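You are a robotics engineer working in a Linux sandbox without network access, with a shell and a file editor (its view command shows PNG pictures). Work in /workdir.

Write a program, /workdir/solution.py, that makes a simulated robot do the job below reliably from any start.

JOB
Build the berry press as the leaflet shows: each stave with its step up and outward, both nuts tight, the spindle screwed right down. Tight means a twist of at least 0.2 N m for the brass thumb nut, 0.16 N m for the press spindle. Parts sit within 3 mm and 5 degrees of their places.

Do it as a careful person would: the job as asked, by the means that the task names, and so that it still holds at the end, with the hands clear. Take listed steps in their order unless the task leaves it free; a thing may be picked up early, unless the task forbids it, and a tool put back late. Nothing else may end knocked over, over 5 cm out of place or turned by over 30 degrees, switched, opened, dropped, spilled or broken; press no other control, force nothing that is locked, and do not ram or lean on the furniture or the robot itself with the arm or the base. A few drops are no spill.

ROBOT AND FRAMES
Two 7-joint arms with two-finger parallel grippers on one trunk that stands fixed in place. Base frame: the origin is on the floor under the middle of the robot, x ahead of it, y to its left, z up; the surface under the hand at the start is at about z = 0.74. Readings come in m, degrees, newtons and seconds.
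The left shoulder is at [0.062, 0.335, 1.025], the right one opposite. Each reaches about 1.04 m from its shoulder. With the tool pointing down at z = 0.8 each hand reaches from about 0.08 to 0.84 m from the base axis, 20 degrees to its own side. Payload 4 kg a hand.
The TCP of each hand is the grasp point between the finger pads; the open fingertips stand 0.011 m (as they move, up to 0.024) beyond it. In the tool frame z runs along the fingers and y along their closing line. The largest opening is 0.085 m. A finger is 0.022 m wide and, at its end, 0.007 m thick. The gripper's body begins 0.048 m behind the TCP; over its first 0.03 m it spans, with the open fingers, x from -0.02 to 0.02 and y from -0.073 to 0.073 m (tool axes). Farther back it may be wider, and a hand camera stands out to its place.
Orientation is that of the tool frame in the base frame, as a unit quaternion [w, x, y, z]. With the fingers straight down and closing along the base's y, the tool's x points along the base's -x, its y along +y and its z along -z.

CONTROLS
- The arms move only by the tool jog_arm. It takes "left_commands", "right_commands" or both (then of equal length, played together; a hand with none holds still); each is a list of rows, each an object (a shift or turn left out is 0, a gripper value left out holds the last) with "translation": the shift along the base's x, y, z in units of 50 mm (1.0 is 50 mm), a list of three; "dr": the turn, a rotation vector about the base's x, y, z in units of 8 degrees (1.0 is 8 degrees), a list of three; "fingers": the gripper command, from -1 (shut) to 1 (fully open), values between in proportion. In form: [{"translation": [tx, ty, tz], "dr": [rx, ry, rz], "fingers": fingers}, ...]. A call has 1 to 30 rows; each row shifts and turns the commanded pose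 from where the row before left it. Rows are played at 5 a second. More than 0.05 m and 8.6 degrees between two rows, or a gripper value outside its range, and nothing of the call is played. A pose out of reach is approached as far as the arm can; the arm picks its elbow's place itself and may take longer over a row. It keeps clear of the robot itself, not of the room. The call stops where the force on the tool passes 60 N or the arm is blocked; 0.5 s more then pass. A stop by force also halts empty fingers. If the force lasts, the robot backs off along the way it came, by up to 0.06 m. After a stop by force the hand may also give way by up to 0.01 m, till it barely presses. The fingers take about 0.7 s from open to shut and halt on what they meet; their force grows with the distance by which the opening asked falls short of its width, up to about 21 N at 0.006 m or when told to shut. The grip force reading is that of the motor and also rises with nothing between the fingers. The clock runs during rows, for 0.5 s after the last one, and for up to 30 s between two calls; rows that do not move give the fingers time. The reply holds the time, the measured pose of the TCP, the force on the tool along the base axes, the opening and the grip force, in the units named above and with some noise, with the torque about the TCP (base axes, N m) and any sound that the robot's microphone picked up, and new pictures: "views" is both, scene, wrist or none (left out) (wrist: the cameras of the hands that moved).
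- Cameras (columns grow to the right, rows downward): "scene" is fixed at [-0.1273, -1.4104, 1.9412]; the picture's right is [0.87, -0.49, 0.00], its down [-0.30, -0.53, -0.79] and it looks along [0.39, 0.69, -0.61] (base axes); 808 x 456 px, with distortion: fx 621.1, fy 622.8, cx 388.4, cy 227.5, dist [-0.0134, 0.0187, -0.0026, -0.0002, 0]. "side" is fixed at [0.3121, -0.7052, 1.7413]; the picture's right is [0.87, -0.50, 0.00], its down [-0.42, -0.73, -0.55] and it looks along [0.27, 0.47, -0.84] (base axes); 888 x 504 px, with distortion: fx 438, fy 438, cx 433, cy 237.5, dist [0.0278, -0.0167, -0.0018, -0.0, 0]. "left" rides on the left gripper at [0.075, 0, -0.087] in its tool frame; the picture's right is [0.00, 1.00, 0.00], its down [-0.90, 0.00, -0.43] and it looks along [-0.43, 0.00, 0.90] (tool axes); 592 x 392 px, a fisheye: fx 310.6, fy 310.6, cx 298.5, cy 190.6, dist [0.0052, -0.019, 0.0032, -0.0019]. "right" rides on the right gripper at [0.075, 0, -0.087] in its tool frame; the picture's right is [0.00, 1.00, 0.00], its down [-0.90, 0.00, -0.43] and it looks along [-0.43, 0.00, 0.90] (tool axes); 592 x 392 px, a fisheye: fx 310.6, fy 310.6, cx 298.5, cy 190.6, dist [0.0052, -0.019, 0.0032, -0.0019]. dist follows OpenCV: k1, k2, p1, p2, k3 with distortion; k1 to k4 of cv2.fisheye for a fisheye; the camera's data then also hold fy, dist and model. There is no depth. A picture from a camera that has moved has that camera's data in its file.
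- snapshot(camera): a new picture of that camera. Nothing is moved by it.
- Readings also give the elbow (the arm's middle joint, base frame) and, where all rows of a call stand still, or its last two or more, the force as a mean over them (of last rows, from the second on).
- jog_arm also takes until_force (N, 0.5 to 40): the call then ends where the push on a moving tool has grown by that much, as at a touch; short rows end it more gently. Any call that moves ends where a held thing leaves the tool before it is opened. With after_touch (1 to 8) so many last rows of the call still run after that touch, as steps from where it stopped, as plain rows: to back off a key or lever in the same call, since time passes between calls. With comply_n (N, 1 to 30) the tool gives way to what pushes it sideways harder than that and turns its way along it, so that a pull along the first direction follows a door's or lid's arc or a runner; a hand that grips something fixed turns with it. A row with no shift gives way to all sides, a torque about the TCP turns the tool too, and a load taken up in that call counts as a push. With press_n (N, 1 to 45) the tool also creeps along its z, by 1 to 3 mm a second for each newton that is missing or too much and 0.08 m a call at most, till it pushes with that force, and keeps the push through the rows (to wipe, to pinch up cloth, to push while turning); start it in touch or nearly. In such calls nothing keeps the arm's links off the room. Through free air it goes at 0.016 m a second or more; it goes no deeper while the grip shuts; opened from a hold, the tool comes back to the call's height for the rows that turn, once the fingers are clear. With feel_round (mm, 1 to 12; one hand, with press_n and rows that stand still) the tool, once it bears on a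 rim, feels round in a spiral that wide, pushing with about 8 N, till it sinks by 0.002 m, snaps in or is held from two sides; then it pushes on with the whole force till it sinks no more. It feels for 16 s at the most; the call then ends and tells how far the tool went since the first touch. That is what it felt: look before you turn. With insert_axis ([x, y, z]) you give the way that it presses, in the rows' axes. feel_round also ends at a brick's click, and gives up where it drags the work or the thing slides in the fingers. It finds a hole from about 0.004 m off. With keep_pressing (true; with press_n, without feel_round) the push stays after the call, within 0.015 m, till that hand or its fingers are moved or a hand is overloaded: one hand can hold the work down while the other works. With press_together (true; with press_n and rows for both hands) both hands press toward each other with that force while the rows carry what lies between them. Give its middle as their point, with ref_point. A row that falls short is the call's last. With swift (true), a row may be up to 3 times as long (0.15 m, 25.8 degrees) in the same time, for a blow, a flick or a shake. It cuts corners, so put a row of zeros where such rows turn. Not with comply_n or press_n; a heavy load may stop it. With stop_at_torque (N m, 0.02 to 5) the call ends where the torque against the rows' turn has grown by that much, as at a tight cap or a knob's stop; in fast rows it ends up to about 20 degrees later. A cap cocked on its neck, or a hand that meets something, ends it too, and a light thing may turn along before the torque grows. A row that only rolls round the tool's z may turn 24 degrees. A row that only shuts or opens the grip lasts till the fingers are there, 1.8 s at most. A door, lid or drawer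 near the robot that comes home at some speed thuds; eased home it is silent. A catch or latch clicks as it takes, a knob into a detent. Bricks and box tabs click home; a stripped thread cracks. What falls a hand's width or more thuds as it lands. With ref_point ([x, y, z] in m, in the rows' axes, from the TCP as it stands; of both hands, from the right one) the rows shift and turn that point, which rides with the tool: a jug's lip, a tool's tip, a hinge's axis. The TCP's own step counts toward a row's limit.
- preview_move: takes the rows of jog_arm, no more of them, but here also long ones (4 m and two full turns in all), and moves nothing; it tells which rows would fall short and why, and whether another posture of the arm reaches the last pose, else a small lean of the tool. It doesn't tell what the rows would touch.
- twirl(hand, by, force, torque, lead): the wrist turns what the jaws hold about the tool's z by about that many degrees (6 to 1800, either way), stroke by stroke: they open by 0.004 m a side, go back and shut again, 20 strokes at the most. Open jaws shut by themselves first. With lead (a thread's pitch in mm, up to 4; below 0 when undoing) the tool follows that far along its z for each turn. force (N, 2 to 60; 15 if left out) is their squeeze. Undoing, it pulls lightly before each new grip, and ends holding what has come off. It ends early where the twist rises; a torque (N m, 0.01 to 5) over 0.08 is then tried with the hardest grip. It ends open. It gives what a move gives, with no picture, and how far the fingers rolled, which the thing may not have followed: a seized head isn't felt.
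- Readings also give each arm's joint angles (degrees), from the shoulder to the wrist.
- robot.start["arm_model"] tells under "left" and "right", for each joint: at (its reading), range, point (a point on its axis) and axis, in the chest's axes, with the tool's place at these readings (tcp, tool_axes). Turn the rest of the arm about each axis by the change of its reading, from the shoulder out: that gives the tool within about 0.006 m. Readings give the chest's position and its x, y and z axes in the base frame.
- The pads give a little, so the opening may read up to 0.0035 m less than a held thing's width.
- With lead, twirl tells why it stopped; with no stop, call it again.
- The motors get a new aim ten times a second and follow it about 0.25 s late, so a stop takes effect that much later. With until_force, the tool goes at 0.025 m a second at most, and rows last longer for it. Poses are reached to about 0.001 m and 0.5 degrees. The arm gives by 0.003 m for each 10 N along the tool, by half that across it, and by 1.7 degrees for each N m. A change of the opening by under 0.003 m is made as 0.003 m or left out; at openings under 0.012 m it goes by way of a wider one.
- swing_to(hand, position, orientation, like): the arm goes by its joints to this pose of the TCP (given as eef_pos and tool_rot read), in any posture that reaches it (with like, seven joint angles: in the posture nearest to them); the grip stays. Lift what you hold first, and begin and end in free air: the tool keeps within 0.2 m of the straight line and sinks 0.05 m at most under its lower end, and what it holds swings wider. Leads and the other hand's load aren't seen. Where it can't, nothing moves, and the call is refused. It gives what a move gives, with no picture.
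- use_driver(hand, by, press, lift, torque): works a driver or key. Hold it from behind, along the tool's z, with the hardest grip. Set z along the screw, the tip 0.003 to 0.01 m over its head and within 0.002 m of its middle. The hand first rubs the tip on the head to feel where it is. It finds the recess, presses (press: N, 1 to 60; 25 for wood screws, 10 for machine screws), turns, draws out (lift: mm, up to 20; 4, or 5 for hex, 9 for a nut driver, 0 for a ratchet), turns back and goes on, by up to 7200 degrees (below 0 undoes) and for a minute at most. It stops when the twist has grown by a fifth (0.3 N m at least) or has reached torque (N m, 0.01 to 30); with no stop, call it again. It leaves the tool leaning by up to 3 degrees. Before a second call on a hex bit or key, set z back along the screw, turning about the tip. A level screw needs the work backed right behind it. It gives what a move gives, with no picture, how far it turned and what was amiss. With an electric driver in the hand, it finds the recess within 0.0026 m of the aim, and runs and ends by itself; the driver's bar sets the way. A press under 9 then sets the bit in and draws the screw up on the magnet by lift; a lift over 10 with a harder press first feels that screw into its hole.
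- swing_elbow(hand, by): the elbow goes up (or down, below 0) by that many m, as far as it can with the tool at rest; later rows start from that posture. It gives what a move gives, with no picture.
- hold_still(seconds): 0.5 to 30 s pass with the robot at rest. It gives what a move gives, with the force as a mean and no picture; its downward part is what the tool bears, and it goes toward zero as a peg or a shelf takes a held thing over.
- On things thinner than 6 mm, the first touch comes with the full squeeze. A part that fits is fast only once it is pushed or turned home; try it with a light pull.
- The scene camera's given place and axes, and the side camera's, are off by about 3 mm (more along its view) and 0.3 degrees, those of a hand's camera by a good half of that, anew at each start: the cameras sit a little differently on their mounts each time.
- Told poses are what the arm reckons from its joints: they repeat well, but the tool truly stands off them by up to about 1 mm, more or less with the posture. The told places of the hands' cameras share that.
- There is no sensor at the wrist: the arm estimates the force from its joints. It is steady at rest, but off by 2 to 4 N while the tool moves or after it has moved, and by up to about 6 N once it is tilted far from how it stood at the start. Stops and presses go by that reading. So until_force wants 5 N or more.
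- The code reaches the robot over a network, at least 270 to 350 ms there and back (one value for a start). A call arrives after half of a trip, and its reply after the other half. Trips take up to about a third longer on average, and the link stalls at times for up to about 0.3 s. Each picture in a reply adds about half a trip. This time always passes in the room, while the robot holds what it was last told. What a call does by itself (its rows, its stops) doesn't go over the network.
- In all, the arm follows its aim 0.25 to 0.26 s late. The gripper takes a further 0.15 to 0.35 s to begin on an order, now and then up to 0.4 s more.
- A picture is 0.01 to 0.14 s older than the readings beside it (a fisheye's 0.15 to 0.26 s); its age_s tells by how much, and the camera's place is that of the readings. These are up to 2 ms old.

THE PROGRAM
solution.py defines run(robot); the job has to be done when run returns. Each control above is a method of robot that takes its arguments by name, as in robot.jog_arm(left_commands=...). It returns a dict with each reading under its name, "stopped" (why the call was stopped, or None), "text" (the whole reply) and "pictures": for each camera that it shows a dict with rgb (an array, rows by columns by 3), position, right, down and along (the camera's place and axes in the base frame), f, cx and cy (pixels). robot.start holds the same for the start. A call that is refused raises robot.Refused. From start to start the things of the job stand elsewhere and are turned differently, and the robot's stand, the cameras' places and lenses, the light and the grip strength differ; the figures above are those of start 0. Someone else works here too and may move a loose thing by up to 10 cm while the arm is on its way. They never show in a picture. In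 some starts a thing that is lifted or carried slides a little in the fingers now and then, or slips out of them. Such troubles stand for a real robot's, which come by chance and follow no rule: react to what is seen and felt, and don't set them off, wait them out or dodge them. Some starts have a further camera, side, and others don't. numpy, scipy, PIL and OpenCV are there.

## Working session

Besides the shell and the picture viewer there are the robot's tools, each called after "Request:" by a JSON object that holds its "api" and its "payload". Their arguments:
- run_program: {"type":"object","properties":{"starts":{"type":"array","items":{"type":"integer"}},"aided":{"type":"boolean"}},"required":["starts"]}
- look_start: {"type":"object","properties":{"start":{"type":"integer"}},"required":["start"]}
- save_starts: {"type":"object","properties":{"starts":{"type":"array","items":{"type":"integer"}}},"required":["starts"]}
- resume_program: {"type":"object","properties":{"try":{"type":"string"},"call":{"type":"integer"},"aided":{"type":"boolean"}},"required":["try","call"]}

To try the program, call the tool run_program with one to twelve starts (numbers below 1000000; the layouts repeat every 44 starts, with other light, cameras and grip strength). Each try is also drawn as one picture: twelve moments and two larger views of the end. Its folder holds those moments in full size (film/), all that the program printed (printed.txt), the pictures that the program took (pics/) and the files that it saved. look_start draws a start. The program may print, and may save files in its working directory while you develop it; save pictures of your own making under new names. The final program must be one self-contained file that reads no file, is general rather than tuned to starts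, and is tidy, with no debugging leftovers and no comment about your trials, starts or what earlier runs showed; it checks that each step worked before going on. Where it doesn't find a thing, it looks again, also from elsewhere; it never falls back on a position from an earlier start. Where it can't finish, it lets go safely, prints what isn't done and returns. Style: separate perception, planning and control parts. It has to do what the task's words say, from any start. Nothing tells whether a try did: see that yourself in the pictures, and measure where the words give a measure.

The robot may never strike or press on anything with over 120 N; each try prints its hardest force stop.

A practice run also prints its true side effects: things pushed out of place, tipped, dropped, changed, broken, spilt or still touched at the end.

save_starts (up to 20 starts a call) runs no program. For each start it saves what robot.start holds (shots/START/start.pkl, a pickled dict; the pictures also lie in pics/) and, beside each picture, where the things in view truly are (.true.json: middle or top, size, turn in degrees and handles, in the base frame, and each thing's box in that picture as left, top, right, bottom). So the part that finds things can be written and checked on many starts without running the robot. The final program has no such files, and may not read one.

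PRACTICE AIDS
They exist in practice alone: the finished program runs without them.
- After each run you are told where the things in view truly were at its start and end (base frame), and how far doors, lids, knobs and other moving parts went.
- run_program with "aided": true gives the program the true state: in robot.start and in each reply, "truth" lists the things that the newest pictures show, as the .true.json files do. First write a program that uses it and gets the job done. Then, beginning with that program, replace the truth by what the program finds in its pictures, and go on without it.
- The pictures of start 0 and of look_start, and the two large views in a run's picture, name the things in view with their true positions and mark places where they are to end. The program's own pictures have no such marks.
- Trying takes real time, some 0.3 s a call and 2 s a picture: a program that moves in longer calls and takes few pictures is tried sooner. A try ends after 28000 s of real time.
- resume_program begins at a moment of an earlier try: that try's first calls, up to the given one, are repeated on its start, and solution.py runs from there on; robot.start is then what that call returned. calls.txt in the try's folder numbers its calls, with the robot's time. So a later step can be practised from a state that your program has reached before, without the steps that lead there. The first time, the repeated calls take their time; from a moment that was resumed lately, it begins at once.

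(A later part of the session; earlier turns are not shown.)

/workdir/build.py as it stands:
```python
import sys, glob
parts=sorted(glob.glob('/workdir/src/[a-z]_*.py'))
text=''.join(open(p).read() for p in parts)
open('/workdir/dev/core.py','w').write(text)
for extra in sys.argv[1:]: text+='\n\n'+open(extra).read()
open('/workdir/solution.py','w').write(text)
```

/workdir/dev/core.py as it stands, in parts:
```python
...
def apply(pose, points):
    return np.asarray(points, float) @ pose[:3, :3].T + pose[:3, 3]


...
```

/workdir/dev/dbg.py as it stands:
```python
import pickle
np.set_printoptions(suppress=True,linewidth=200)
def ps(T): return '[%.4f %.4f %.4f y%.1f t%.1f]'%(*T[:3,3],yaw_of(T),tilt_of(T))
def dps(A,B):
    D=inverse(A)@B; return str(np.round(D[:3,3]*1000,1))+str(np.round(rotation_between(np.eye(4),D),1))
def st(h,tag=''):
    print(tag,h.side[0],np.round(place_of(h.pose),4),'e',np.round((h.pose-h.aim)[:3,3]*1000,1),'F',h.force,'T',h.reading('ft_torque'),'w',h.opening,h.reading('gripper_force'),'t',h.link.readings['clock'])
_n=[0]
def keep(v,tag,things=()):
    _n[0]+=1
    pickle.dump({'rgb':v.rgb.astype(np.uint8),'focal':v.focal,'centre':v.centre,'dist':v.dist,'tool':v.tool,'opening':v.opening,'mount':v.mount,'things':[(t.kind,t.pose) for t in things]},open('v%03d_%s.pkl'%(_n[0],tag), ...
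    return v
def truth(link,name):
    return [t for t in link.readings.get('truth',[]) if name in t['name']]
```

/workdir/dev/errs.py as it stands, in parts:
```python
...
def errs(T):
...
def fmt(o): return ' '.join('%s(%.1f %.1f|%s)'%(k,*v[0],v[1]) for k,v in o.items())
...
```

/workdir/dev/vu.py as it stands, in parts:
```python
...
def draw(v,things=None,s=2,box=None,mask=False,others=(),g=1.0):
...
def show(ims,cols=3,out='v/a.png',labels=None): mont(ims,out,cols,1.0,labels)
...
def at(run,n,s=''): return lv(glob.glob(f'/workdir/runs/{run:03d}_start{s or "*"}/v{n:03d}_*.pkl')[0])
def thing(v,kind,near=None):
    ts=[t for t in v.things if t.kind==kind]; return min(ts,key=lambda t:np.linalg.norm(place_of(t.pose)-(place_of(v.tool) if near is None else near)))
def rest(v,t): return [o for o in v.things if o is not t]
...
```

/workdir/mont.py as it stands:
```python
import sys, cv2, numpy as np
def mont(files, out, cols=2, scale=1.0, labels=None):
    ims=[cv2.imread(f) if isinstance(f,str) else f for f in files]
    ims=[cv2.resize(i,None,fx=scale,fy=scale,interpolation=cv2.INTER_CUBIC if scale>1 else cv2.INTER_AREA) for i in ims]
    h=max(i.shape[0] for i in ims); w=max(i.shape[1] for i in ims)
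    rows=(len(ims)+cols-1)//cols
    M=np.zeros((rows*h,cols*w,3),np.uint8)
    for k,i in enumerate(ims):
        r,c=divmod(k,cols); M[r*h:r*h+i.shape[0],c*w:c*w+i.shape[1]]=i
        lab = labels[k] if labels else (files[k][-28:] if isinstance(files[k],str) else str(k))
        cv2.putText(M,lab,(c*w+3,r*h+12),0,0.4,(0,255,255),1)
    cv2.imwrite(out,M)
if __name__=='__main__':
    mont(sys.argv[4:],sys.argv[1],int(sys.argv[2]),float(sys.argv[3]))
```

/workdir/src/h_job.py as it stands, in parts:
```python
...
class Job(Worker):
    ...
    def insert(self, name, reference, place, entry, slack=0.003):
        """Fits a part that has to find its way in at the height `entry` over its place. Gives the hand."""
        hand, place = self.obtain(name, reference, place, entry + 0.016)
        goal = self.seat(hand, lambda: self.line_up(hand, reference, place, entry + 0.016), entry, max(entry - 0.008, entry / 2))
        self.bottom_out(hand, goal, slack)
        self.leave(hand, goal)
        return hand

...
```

```bash
cd /workdir; cat dev/errs.py; cat dev/vu.py
```

```text
"""errors of the true parts against their places on the base: python3 dev/errs.py RUN [steps]"""
import sys,glob,re,ast,numpy as np
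def rot(a): a=np.radians(a); return np.array([[np.cos(a),-np.sin(a)],[np.sin(a),np.cos(a)]])
def errs(T):
    b=[t for t in T if t[0]=='press base']
    if not b: return None
    b=b[0]; c=np.array(b[1][:2]); by=b[2]-90; R=rot(by); out={}
    po=[np.array(t[1][:2]) for t in T if t[0]=='press post' and abs(t[1][2]-.83)<.003]
    st=[t for t in T if t[0]=='basket stave' and abs(t[1][2]-.82)<.004]
    for t in T:
        p=np.array(t[1][:2])
        if t[0]=='juice pan' and t[1][2]>.78:
            q=p-.016*rot(t[2]-90)[:,0]; out['pan']=(R.T@(q-c)*1000,(t[2]-b[2]+180)%360-180)
        if t[0]=='green hoop' and t[1][2]>.84: out['hoop']=(R.T@(p-c)*1000,t[3])
        if t[0]=='press stamp' and t[1][2]>.83: out['stamp']=(R.T@(p-c)*1000,t[3])
    e=[]
    for t in st:
        q=R.T@(np.array(t[1][:2])-c); a=np.degrees(np.arctan2(q[1],q[0])); k=round(a/36)
        e.append(q-.044*rot(36*k)[:,0])
    if e: e=1000*np.array(e); out['staves']=(e.mean(axis=0),np.round(np.linalg.norm(e,axis=1).max(),1))
    return out
def fmt(o): return ' '.join('%s(%.1f %.1f|%s)'%(k,*v[0],v[1]) for k,v in o.items())
if __name__=='__main__':
  for d in sorted(glob.glob('/workdir/runs/%03d_start*'%int(sys.argv[1]))):
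    step=None; last={}
    for l in open(d+'/log.txt'):
        if '== step' in l: step=int(l.split()[3])
        if 'TRUTH' in l:
            o=errs(ast.literal_eval(l[l.index('TRUTH')+6:]))
            if o: last[step]=o
    want=[int(a) for a in sys.argv[2:]]
    for s in want or [max(last)]:
        if s in last: print(d[-8:],s,fmt(last[s]))
import sys; sys.path.insert(0,'/workdir/dev'); sys.path.insert(0,'/workdir')
from core import *
import core, glob, pickle, json, os
from mont import mont
exec(open('/workdir/dev/dbg.py').read())
def lv(f):
    d=pickle.load(open(f,'rb'))
    if 'reading' in d:
        r=d['reading']; side=min(('left','right'),key=lambda s:np.linalg.norm(np.array(r[s+'_eef_pos'])-d['position']))
        w,x,y,z=r[side+'_tool_rot']; T=frame(r[side+'_eef_pos']); T[:3,:3]=Rotation.from_quat([x,y,z,w]).as_matrix()
        return View(d,T[:3,3],r[side+'_grip_width'])
    v=View.__new__(View); v.__dict__.update(d); v.rgb=v.rgb.astype(np.float32); v._free=None
    if 'told' in d: v.tool[:3,:3]=d['told'][:3,:3]@CAMERA[:3,:3].T
    v.things=[Thing(k,p) for k,p in d['things'] if k in SHAPES]; v.name=f
    for k,val in getattr(View,'DEFAULTS',{}).items(): v.__dict__.setdefault(k,val)
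    return v
def sv(s,side):
    r=pickle.load(open(f'/workdir/shots/{s}/start.pkl','rb'))
    w,x,y,z=r[side+'_tool_rot']; T=frame(r[side+'_eef_pos']); T[:3,:3]=Rotation.from_quat([x,y,z,w]).as_matrix()
    return View(r['pictures'][side],T[:3,3],r[side+'_grip_width'])
def draw(v,things=None,s=2,box=None,mask=False,others=(),g=1.0):
    things=getattr(v,'things',[]) if things is None else things
    im=(255*(v.rgb[:,:,::-1]/255)**g).astype(np.uint8)
    im=cv2.resize(im,None,fx=s,fy=s,interpolation=cv2.INTER_CUBIC)
    if mask:
        m=cv2.resize(v.free,None,fx=s,fy=s)>0.5; e=m^cv2.erode(m.astype(np.uint8),np.ones((3,3))).astype(bool); im[e]=(255,255,0)
    for t in things:
        P,_=visible_outline(t,v,others)
        if t.kind=='pan': P=np.vstack([P,apply(t.pose,PAN_HOLES)])
        for u in (v.project(P)+0.5)*s-0.5: cv2.circle(im,(int(round(u[0]*8)),int(round(u[1]*8))),5,(255,0,255),-1,cv2.LINE_AA,3)
    if box is not None:
        if np.ndim(box[0])==1:
            c=v.project(np.array(box[0])); w=box[1]; h=box[2] if len(box)>2 else w; box=(c[0]-w,c[1]-h,c[0]+w,c[1]+h)
        x0,y0=int(box[0]*s),int(box[1]*s); W,H=int((box[2]-box[0])*s),int((box[3]-box[1])*s); B=1500
        im=cv2.copyMakeBorder(im,B,B,B,B,0)[y0+B:y0+B+H,x0+B:x0+B+W]
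    return im
def show(ims,cols=3,out='v/a.png',labels=None): mont(ims,out,cols,1.0,labels)
def ortho(v,pose,half,res,z=0.0,hy=None):
    hy=half if hy is None else hy
    xs=np.arange(-half,half,res)+res/2; ys=np.arange(-hy,hy,res)+res/2
    X,Y=np.meshgrid(xs,-ys); P=apply(pose,np.stack([X,Y,np.full_like(X,z)],-1))
    u=v.project(P).astype(np.float32)
    return cv2.remap(v.rgb[:,:,::-1].astype(np.uint8),u,None,cv2.INTER_CUBIC)
def grid(im,half,res,step=0.01,hy=None):
    im=im.copy(); hy=half if hy is None else hy
    for x in np.arange(-int(half/step),int(half/step)+1)*step:
        for y in np.arange(-int(hy/step),int(hy/step)+1)*step:
            cv2.circle(im,(int(round(((x+half)/res-0.5)*8)),int(round(((hy-y)/res-0.5)*8))),8,(255,0,255) if (x or y) else (0,0,255),-1,cv2.LINE_AA,3)
    return im
def fl(run,pat): return sorted(glob.glob(f'/workdir/runs/{run:03d}_*/v*{pat}*.pkl'))
os.chdir('/workdir')
def survey(s,run=None):
    d=sorted(glob.glob(f'/workdir/runs/{run or "03[89]"}_start{s}'))[-1]
    return [lv(f) for f in sorted(glob.glob(d+'/v*.pkl'))[:8]]
STARTS=[0,7,3,8,11,15,20,22,27,30,1,2,4,6]
def mosaic(vs,things=(),res=0.003,table=None):
    xs=np.arange(1.05,0.2,-res); ys=np.arange(0.8,-0.9,-res)
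    X,Y=np.meshgrid(xs,ys,indexing='ij'); P=np.stack([X,Y,np.full_like(X,0.755)],-1)
    best=np.zeros(X.shape); im=np.zeros(X.shape+(3,))
    for v in vs:
        u=v.project(P); w=v.sample(v.free,u)/np.linalg.norm(P-v.eye,axis=-1); m=w>best; im[m]=v.sample(v.rgb,u)[m]; best[m]=w[m]
    im=np.ascontiguousarray(im[:,:,::-1].astype(np.uint8))
    px=lambda p:np.round(np.stack([(0.8-p[...,1])/res,(1.05-p[...,0])/res],-1)).astype(np.int32)
    for t in things:
        for s in t.solids: cv2.polylines(im,[cv2.convexHull(px(apply(t.pose@s.pose,s.surface(0.005))))],True,(255,0,255),1)
        if t.kind!='stave': cv2.putText(im,t.kind[:3],tuple(int(a) for a in px(place_of(t.pose))+(6,-6)),0,0.35,(0,255,255),1)
    if table is not None: cv2.polylines(im,[px(table)],True,(0,0,255),1)
    return im
def at(run,n,s=''): return lv(glob.glob(f'/workdir/runs/{run:03d}_start{s or "*"}/v{n:03d}_*.pkl')[0])
def thing(v,kind,near=None):
    ts=[t for t in v.things if t.kind==kind]; return min(ts,key=lambda t:np.linalg.norm(place_of(t.pose)-(place_of(v.tool) if near is None else near)))
def rest(v,t): return [o for o in v.things if o is not t]
def sviews(run,s,n):
    """views of the survey that ended at call n"""
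    fs=[f for f in sorted(glob.glob(f'/workdir/runs/{run:03d}_start{s}/v*.pkl'),key=lambda f:int(os.path.basename(f)[1:].split('_')[0])) if n-26<int(os.path.basename(f)[1:].split('_')[0])<=n]
    return [lv(f) for f in fs][-10:]
def state(run,s,tag):
    d=pickle.load(open(f'runs/{run:03d}_start{s}/s_{tag}.pkl','rb'))
    S=Scene(); S.things={n:Thing(k,p) for n,(k,p) in d['things'].items()}; S.__dict__.update(d['scene']); return S,d
```

```bash
cd /workdir; cat > /tmp/t1.py <<'E'
import sys,ast,numpy as np
sys.path.insert(0,'/workdir/dev')
from errs import *
step=None
for l in open(f'/workdir/runs/{sys.argv[1]}/log.txt'):
    if '== step' in l: step=int(l.split()[3]); 
    if step in map(int,sys.argv[2:]):
        if 'TRUTH' in l:
            o=errs(ast.literal_eval(l[l.index('TRUTH')+6:]))
            if o: print(l[:6],fmt(o))
        elif 'locate' in l or '==' in l: print(l.strip()[:120])
E
python3 /tmp/t1.py 074_start142 20 21 | head -70; ls runs/074_start142 | awk -F_ '/^v8|^v9/' | tr '\n' ' '
```

```text
[772] == step 20 post 2
[778] locate base 2 [-0.4  1.2  0. ][0.  0.  0.2] 0.78 617 <measure
[781] locate post 1 [-0.8 -0.   0. ][ 0.   0.  -4.9] 0.80 134 <measure
[786] locate_held post 1 [ 0.9 -0.8 -0.3][-0.3 -0.1 -0. ] 0.74 122 <measure_load
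[788] locate_held post 1 [-0.   0.1  0.1][ 0.4  0.2 -0. ] 0.73 124 <measure_load
[788] locate base 1 [ 0.1 -0.5  0. ][0.  0.  0.3] 0.85 268 <line_up
[800]  pan(-0.7 0.3|0.0) hoop(0.3 2.0|0) stamp(-0.8 1.2|0) staves(-0.6 0.2|1.7)
[800] == step 21 checking the basket
[805] locate base 2 [0.4 0.4 0. ][0.  0.  0.2] 0.78 719 <measure
[805] locate pan 2 [-0.4  0.5  0. ][0. 0. 1.] 0.92 317 <measure
[805] locate hoop 2 [1.1 1.3 0. ][0.  0.  1.7] 0.92 519 <measure
[805] locate stamp 2 [ 0.2 -0.4  0. ][ 0.   0.  -4.9] 0.68 226 <measure
[811] locate base 2 [ 0.5 -1.4  0. ][ 0.   0.  -0.2] 0.79 703 <measure
[811] locate pan 2 [-0.3  0.3  0. ][ 0.   0.  -1.2] 0.94 313 <measure
[832] locate base 2 [-0.1 -0.   0. ][ 0.   0.  -0.1] 0.80 706 <measure
[832] locate pan 2 [ 1.6 -0.2  0. ][ 0.   0.  -0.9] 0.91 318 <measure
[850] locate base 2 [ 0.1 -0.   0. ][0. 0. 0.] 0.76 708 <measure
[850] locate pan 2 [-0.5 -0.1  0. ][ 0.   0.  -0.9] 0.92 314 <measure
[856] locate base 2 [-0.5  1.   0. ][0.  0.  0.3] 0.78 719 <measure
[856] locate hoop 2 [0.  0.5 0. ][ 0.   0.  -2.4] 0.88 510 <measure
[875] locate base 2 [-0.1  0.8  0. ][ 0.   0.  -0.2] 0.75 722 <measure
[875] locate hoop 2 [ 1.1 -0.8  0. ][ 0.   0.  -1.4] 0.95 497 <measure
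[893] locate base 2 [-0.  -0.5  0. ][0.  0.  0.1] 0.75 722 <measure
[893] locate hoop 2 [0.5 0.5 0. ][ 0.   0.  -4.2] 0.83 512 <measure
[898] locate base 2 [-0.1 -0.1  0. ][0.  0.  0.1] 0.77 721 <measure
[898] locate stamp 2 [0.7 0.8 0. ][0. 0. 0.] 0.61 230 <measure
[919] locate base 2 [0.1 0.2 0. ][ 0.   0.  -0.1] 0.76 722 <measure
[919] locate stamp 2 [-0.1  0.5  0. ][0.  0.  6.1] 0.62 237 <measure
[920]  pan(0.3 1.0|-3.0) hoop(0.2 1.0|0) stamp(0.0 0.0|0) staves(-0.4 0.8|3.7)
v803_l.pkl v805_l.pkl v809_r.pkl v811_r.pkl v830_r.pkl v832_r.pkl v848_r.pkl v850_r.pkl v854_l.pkl v856_l.pkl v873_l.pkl v875_l.pkl v891_l.pkl v893_l.pkl v896_l.pkl v898_l.pkl v917_l.pkl v919_l.pkl v923_l.pkl v925_l.pkl v928_l.pkl v937_l.pkl v940_l.pkl v946_l.pkl v948_l.pkl v954_l.pkl v956_l.pkl v961_r.pkl v963_r.pkl v966_r.pkl v975_r.pkl v977_r.pkl v985_r.pkl v989_r.pkl v997_r.pkl 
```

```bash
cd /workdir; sed -n 1,179p src/d_scene.py
```

```text
CELL = 0.003
CELLS = np.stack(np.meshgrid(np.arange(0.2, 1.1, CELL), np.arange(-0.9, 0.8, CELL), indexing="ij"), axis=-1)
LEVELS = (0.005, 0.011, 0.021, 0.034, 0.06, 0.09, 0.118)
HUE = {"base": "warm", "rack": "warm", "block": "warm", "stamp": "warm", "post": "warm", "stave": "warm",
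       "nut": "brass", "beam": "green", "hoop": "green", "pan": "plain", "spindle": "plain", "leaflet": "paper"}
CONTRAST = {kind: {"warm": WARM, "brass": WARM, "green": GREEN}.get(hue) for kind, hue in HUE.items()}
PLAIN_SHAPES = {"base": SHAPES["base"][:1], "pan": [Tube(0.06, (0.015, 0.025))],
                "leaflet": [Box((0, 0.06), (-0.21, 0.21), (0, 0.006))]}
SEARCH_YAWS = {"base": range(0, 180, 4), "rack": range(90, 270, 4), "beam": range(0, 180, 4), "block": range(0, 90, 10),
               "leaflet": range(-40, 41, 3), "spindle": range(0, 360, 10)}
ON_TABLE = (0.004, 0.004, 0, 0, 0, 4)


def tints(view, blur):
    """Each pixel's warmth, greenness and brightness, judged against the table's own colour."""
    log = np.log(cv2.GaussianBlur(view.rgb, (0, 0), blur) + 6)
    tint = np.dstack([log[..., 0] - log[..., 2], log[..., 1] - (log[..., 0] + log[..., 2]) / 2, log.mean(axis=2)])
    seen = tint[view.free > 0]
    return tint - np.median(seen[seen[:, 0] < np.percentile(seen[:, 0], 25)], axis=0)


def hues(view):
    """How far each pixel is of each hue."""
    warmth, green, _ = np.moveaxis(tints(view, 0.7), -1, 0)
    return {"table": (1 - ramp(warmth, 0.25, 0.35)),
            "paper": np.maximum(ramp(warmth, 0.15, 0.3), ramp(view.rgb.min(axis=2), 215, 240)),
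            "warm": ramp(warmth, 0.55, 0.85),
            "brass": ramp(warmth, 0.45, 0.75) * ramp(green, 0.13, 0.25),
            "green": ramp(green, 0.08, 0.22) * (1 - ramp(warmth, 0.4, 0.6)),
            "plain": ramp(warmth, 0.2, 0.35) * (1 - ramp(warmth, 0.8, 1.0))}


@functools.lru_cache(maxsize=None)
def template(kind, yaw):
    """For each level that cuts the thing: which cells lie in it, and which in a band round it."""
    thing = Thing(kind, frame(yaw=yaw) @ REST_POSES[kind][0], PLAIN_SHAPES.get(kind))
    count = int(np.abs(thing.surface(0.02)[:, :2]).max() / CELL) + 7
    axis = CELL * np.arange(-count, count + 1)
    cuts = {}
    for level in LEVELS:
        points = np.stack(np.meshgrid(axis, axis, [level], indexing="ij"), axis=-1)[:, :, 0]
        inside = (thing.distance(points) < 0.0003).astype(np.uint8)
        if inside.any():
            away = CELL * cv2.distanceTransform(1 - inside, cv2.DIST_L2, 5)
            hidden = (kind == "leaflet") & (points @ heading(yaw) > 0.03)
            cuts[level] = inside.astype(np.float32), ((away > 0.005) & (away < 0.015) & ~hidden).astype(np.float32)
    return cuts


class Survey:
    """Views of the whole table, in which things are found by their hue and bulk."""

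    def __init__(self, views):
        self.views = views
        self.hues = [hues(view) for view in views]
        self.pixels = {level: [self._cell_pixels(view, level) for view in views] for level in LEVELS}
        self.table = self._find_table()
        self.open = [self._on_table(view) for view in views]

    @staticmethod
    def _cell_pixels(view, level):
        return view.project(np.dstack([CELLS, np.full(CELLS.shape[:2], TABLE_Z + level)])).astype(np.float32)

    def _levelled(self, images, level):
        return np.array([cv2.remap(image, pixels, None, cv2.INTER_LINEAR)
                         for image, pixels in zip(images, self.pixels[level])])

    def _find_table(self):
        """The corners of the table's top."""
        seen = self._levelled([view.free for view in self.views], LEVELS[0])
        blue = (seen * self._levelled([hue["table"] for hue in self.hues], LEVELS[0])).sum(axis=0)
        mask = cv2.morphologyEx((blue > 0.7 * seen.sum(axis=0) + 0.1).astype(np.uint8), cv2.MORPH_OPEN, np.ones((9, 9)))
        _, labels, stats, _ = cv2.connectedComponentsWithStats(mask)
        if len(stats) < 2:
            raise Trouble("the table is not seen")
        areas = stats[1:, cv2.CC_STAT_AREA]
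        cells = CELLS[np.isin(labels, 1 + np.flatnonzero(areas > 0.15 * areas.max()))]
        return cv2.boxPoints(cv2.minAreaRect(cells.astype(np.float32)))

    def _on_table(self, view):
        """1 where a pixel of the view looks at the table or at something on it."""
        rows, columns = np.indices(view.free.shape)
        places = view.on_level(np.dstack([columns, rows]), TABLE_Z)
        return view.free * (inset(self.table, places) > 0.002).astype(np.float32)

    def discount(self, thing):
        """Leaves the pixels that show this thing out of further searches."""
        for view, mask in zip(self.views, self.open):
            mask *= 1 - view.silhouette(thing)

    def _evidence(self, hue, level):
        """For each cell: whether the views show the hue there on the whole, and whether all of them do."""
        seen = self._levelled(self.open, level)
        shown = self._levelled([hues[hue] for hues in self.hues], level)
        mean = ((seen * shown).sum(axis=0) + 0.01) / (seen.sum(axis=0) + 0.1)
        return mean, np.minimum(mean, np.where(seen > 0.9, shown, 1).min(axis=0))

    def guesses(self, kind, count=3):
        """The likeliest places of a thing of this kind, each as a score up to 1 and the thing."""
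        evidence = functools.lru_cache(maxsize=None)(lambda level: self._evidence(HUE[kind], level))
        best, yaws = np.full(CELLS.shape[:2], -1.0), np.zeros(CELLS.shape[:2])
        for yaw in SEARCH_YAWS.get(kind, (0,)):
            cuts = template(kind, yaw)
            area, band_area = (sum(cut[k].sum() for cut in cuts.values()) for k in (0, 1))
            score = sum(cv2.filter2D(evidence(level)[0], -1, inside / area)
                        - cv2.filter2D(evidence(level)[1], -1, band / band_area) for level, (inside, band) in cuts.items())
            yaws[score > best] = yaw
            best = np.maximum(best, score)
        found = []
        for _ in range(count):
            cell = np.unravel_index(best.argmax(), best.shape)
            found.append((best[cell], Thing(kind, frame((*CELLS[cell], TABLE_Z), yaws[cell]) @ REST_POSES[kind][0])))
            best[np.linalg.norm(CELLS - CELLS[cell], axis=-1) < 0.025] = -1
        return found

    def share(self, hue, points, others):
        """How much of the hue the views show at each of these points."""
        seen = np.array([view.shows(points, others) for view in self.views])
        shown = np.array([view.sample(hues[hue], view.project(points)) for view, hues in zip(self.views, self.hues)])
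        return (seen * shown).sum(axis=0) / (seen.sum(axis=0) + 0.1)

    def fitted(self, thing, others):
        return fit_outline(thing, self.views, ON_TABLE, others, CONTRAST[thing.kind], (4, 3, 2), frame(place_of(thing.pose)))

    def turned_right(self, thing, others):
        """Settles what a thing's bulk leaves open: where the pan's spout and the base's close pins point."""
        if thing.kind == "pan":
            spout = sum(self.share("plain", apply(thing.pose, ring(r, 0.014, 180)), others) for r in (0.078, 0.085, 0.092))
            return thing.pose @ frame(yaw=2 * np.argmax(sum(np.roll(spout, k) for k in range(-2, 3))))
        if thing.kind == "base":
            pins = [(x, y, BASE_TOP + z) for x, y in PINS for z in (0.004, 0.008)]
            return max(thing.pose, thing.pose @ frame(yaw=180), key=lambda pose: self.share("brass", apply(pose, pins), others).sum())
        return thing.pose

    def confirms(self, thing, others):
        """Whether the thing is still where it is thought to be."""
        fit = self.fitted(thing, others)
        return fit.good(0.35) and gap(fit.pose, thing.pose) < 0.006

    def find(self, kind, others):
        """A thing of this kind that is not among the others, or None."""
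        best, best_merit = None, 0.9
        for score, guess in self.guesses(kind):
            if score > 0.25 and score + 1 > best_merit:
                fit = self.fitted(guess, others)
                if fit.count >= 12 and score + fit.support > best_merit:
                    best, best_merit = guess.at(fit.pose), score + fit.support
        if best is not None and kind in ("base", "pan", "rack"):
            best.pose = self.turned_right(best, others)
            best.pose = self.fitted(filled_rack(best.pose) if kind == "rack" else best, others).pose
        return best


DETAILS = {"base": SHAPES["base"][1:3], "beam": [BUSH], "stamp": [STAMP_CAP]}
IN_HAND = {"stave": (0.0015, 0.0008, 0.001, 1, 2, 0.5), "post": (0.002, 0.001, 0.0005, 1, 3, 0),
           "stamp": (0.002, 0.001, 0.001, 1, 3, 0), "beam": (0.002, 0.001, 0.001, 1, 2, 1),
           "hoop": (0.002, 0.002, 0.002, 5, 5, 3), "pan": (0.003, 0.003, 0.003, 4, 4, 3),
           "nut": (0.002, 0.0005, 0.0005, 0, 0, 0), "spindle": (0.002, 0.001, 0.002, 1.5, 3, 8)}
HEAVY = ("post", "stamp", "beam")
NEAR, FAR = (8, 4, 3, 2), (20, 12, 8, 4, 3, 2)


def locate_nut(nut, views, freedom, others, pivot=None):
    """Fits an upright nut by its top face if that is brighter than all round it, and any other by all its edges."""
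    radii = (6, 4, 3, 2)
    face = fit_outline(Thing("nut", nut.pose, NUT_FACES[:1]), views, freedom, others, BRIGHT, radii, pivot)
    if face.good(0.7) and tilt_of(nut.pose) < 20:
        return face
    return fit_outline(with_telltales(nut), views, freedom, others, None, radii, pivot)


def locate_rack(rack, views):
    """Fits the full rack both ways round; the steps of its staves tell which is right."""
    racks = (filled_rack(rack.pose @ frame(yaw=turn), STAVE_FACES) for turn in (0, 180))
    return max((fit_outline(rack, views, ON_TABLE, (), None, NEAR) for rack in racks), key=lambda fit: fit.support)
```

```bash
cd /workdir; python3 build.py; cat > /tmp/e1.py <<'E'
from vu import *
ims=[]
for n in (848,850,809,811):
    v=at(74,n,142)
    pan=thing(v,'pan')
    ims.append(draw(v,[pan],3,(apply(pan.pose,(0.02,0,0.03)),130,110),others=rest(v,pan)))
show(ims,2)
E
cd dev; PYTHONPATH=$PYTHONPATH:. python3 /tmp/e1.py
```

```text
(no output)
```

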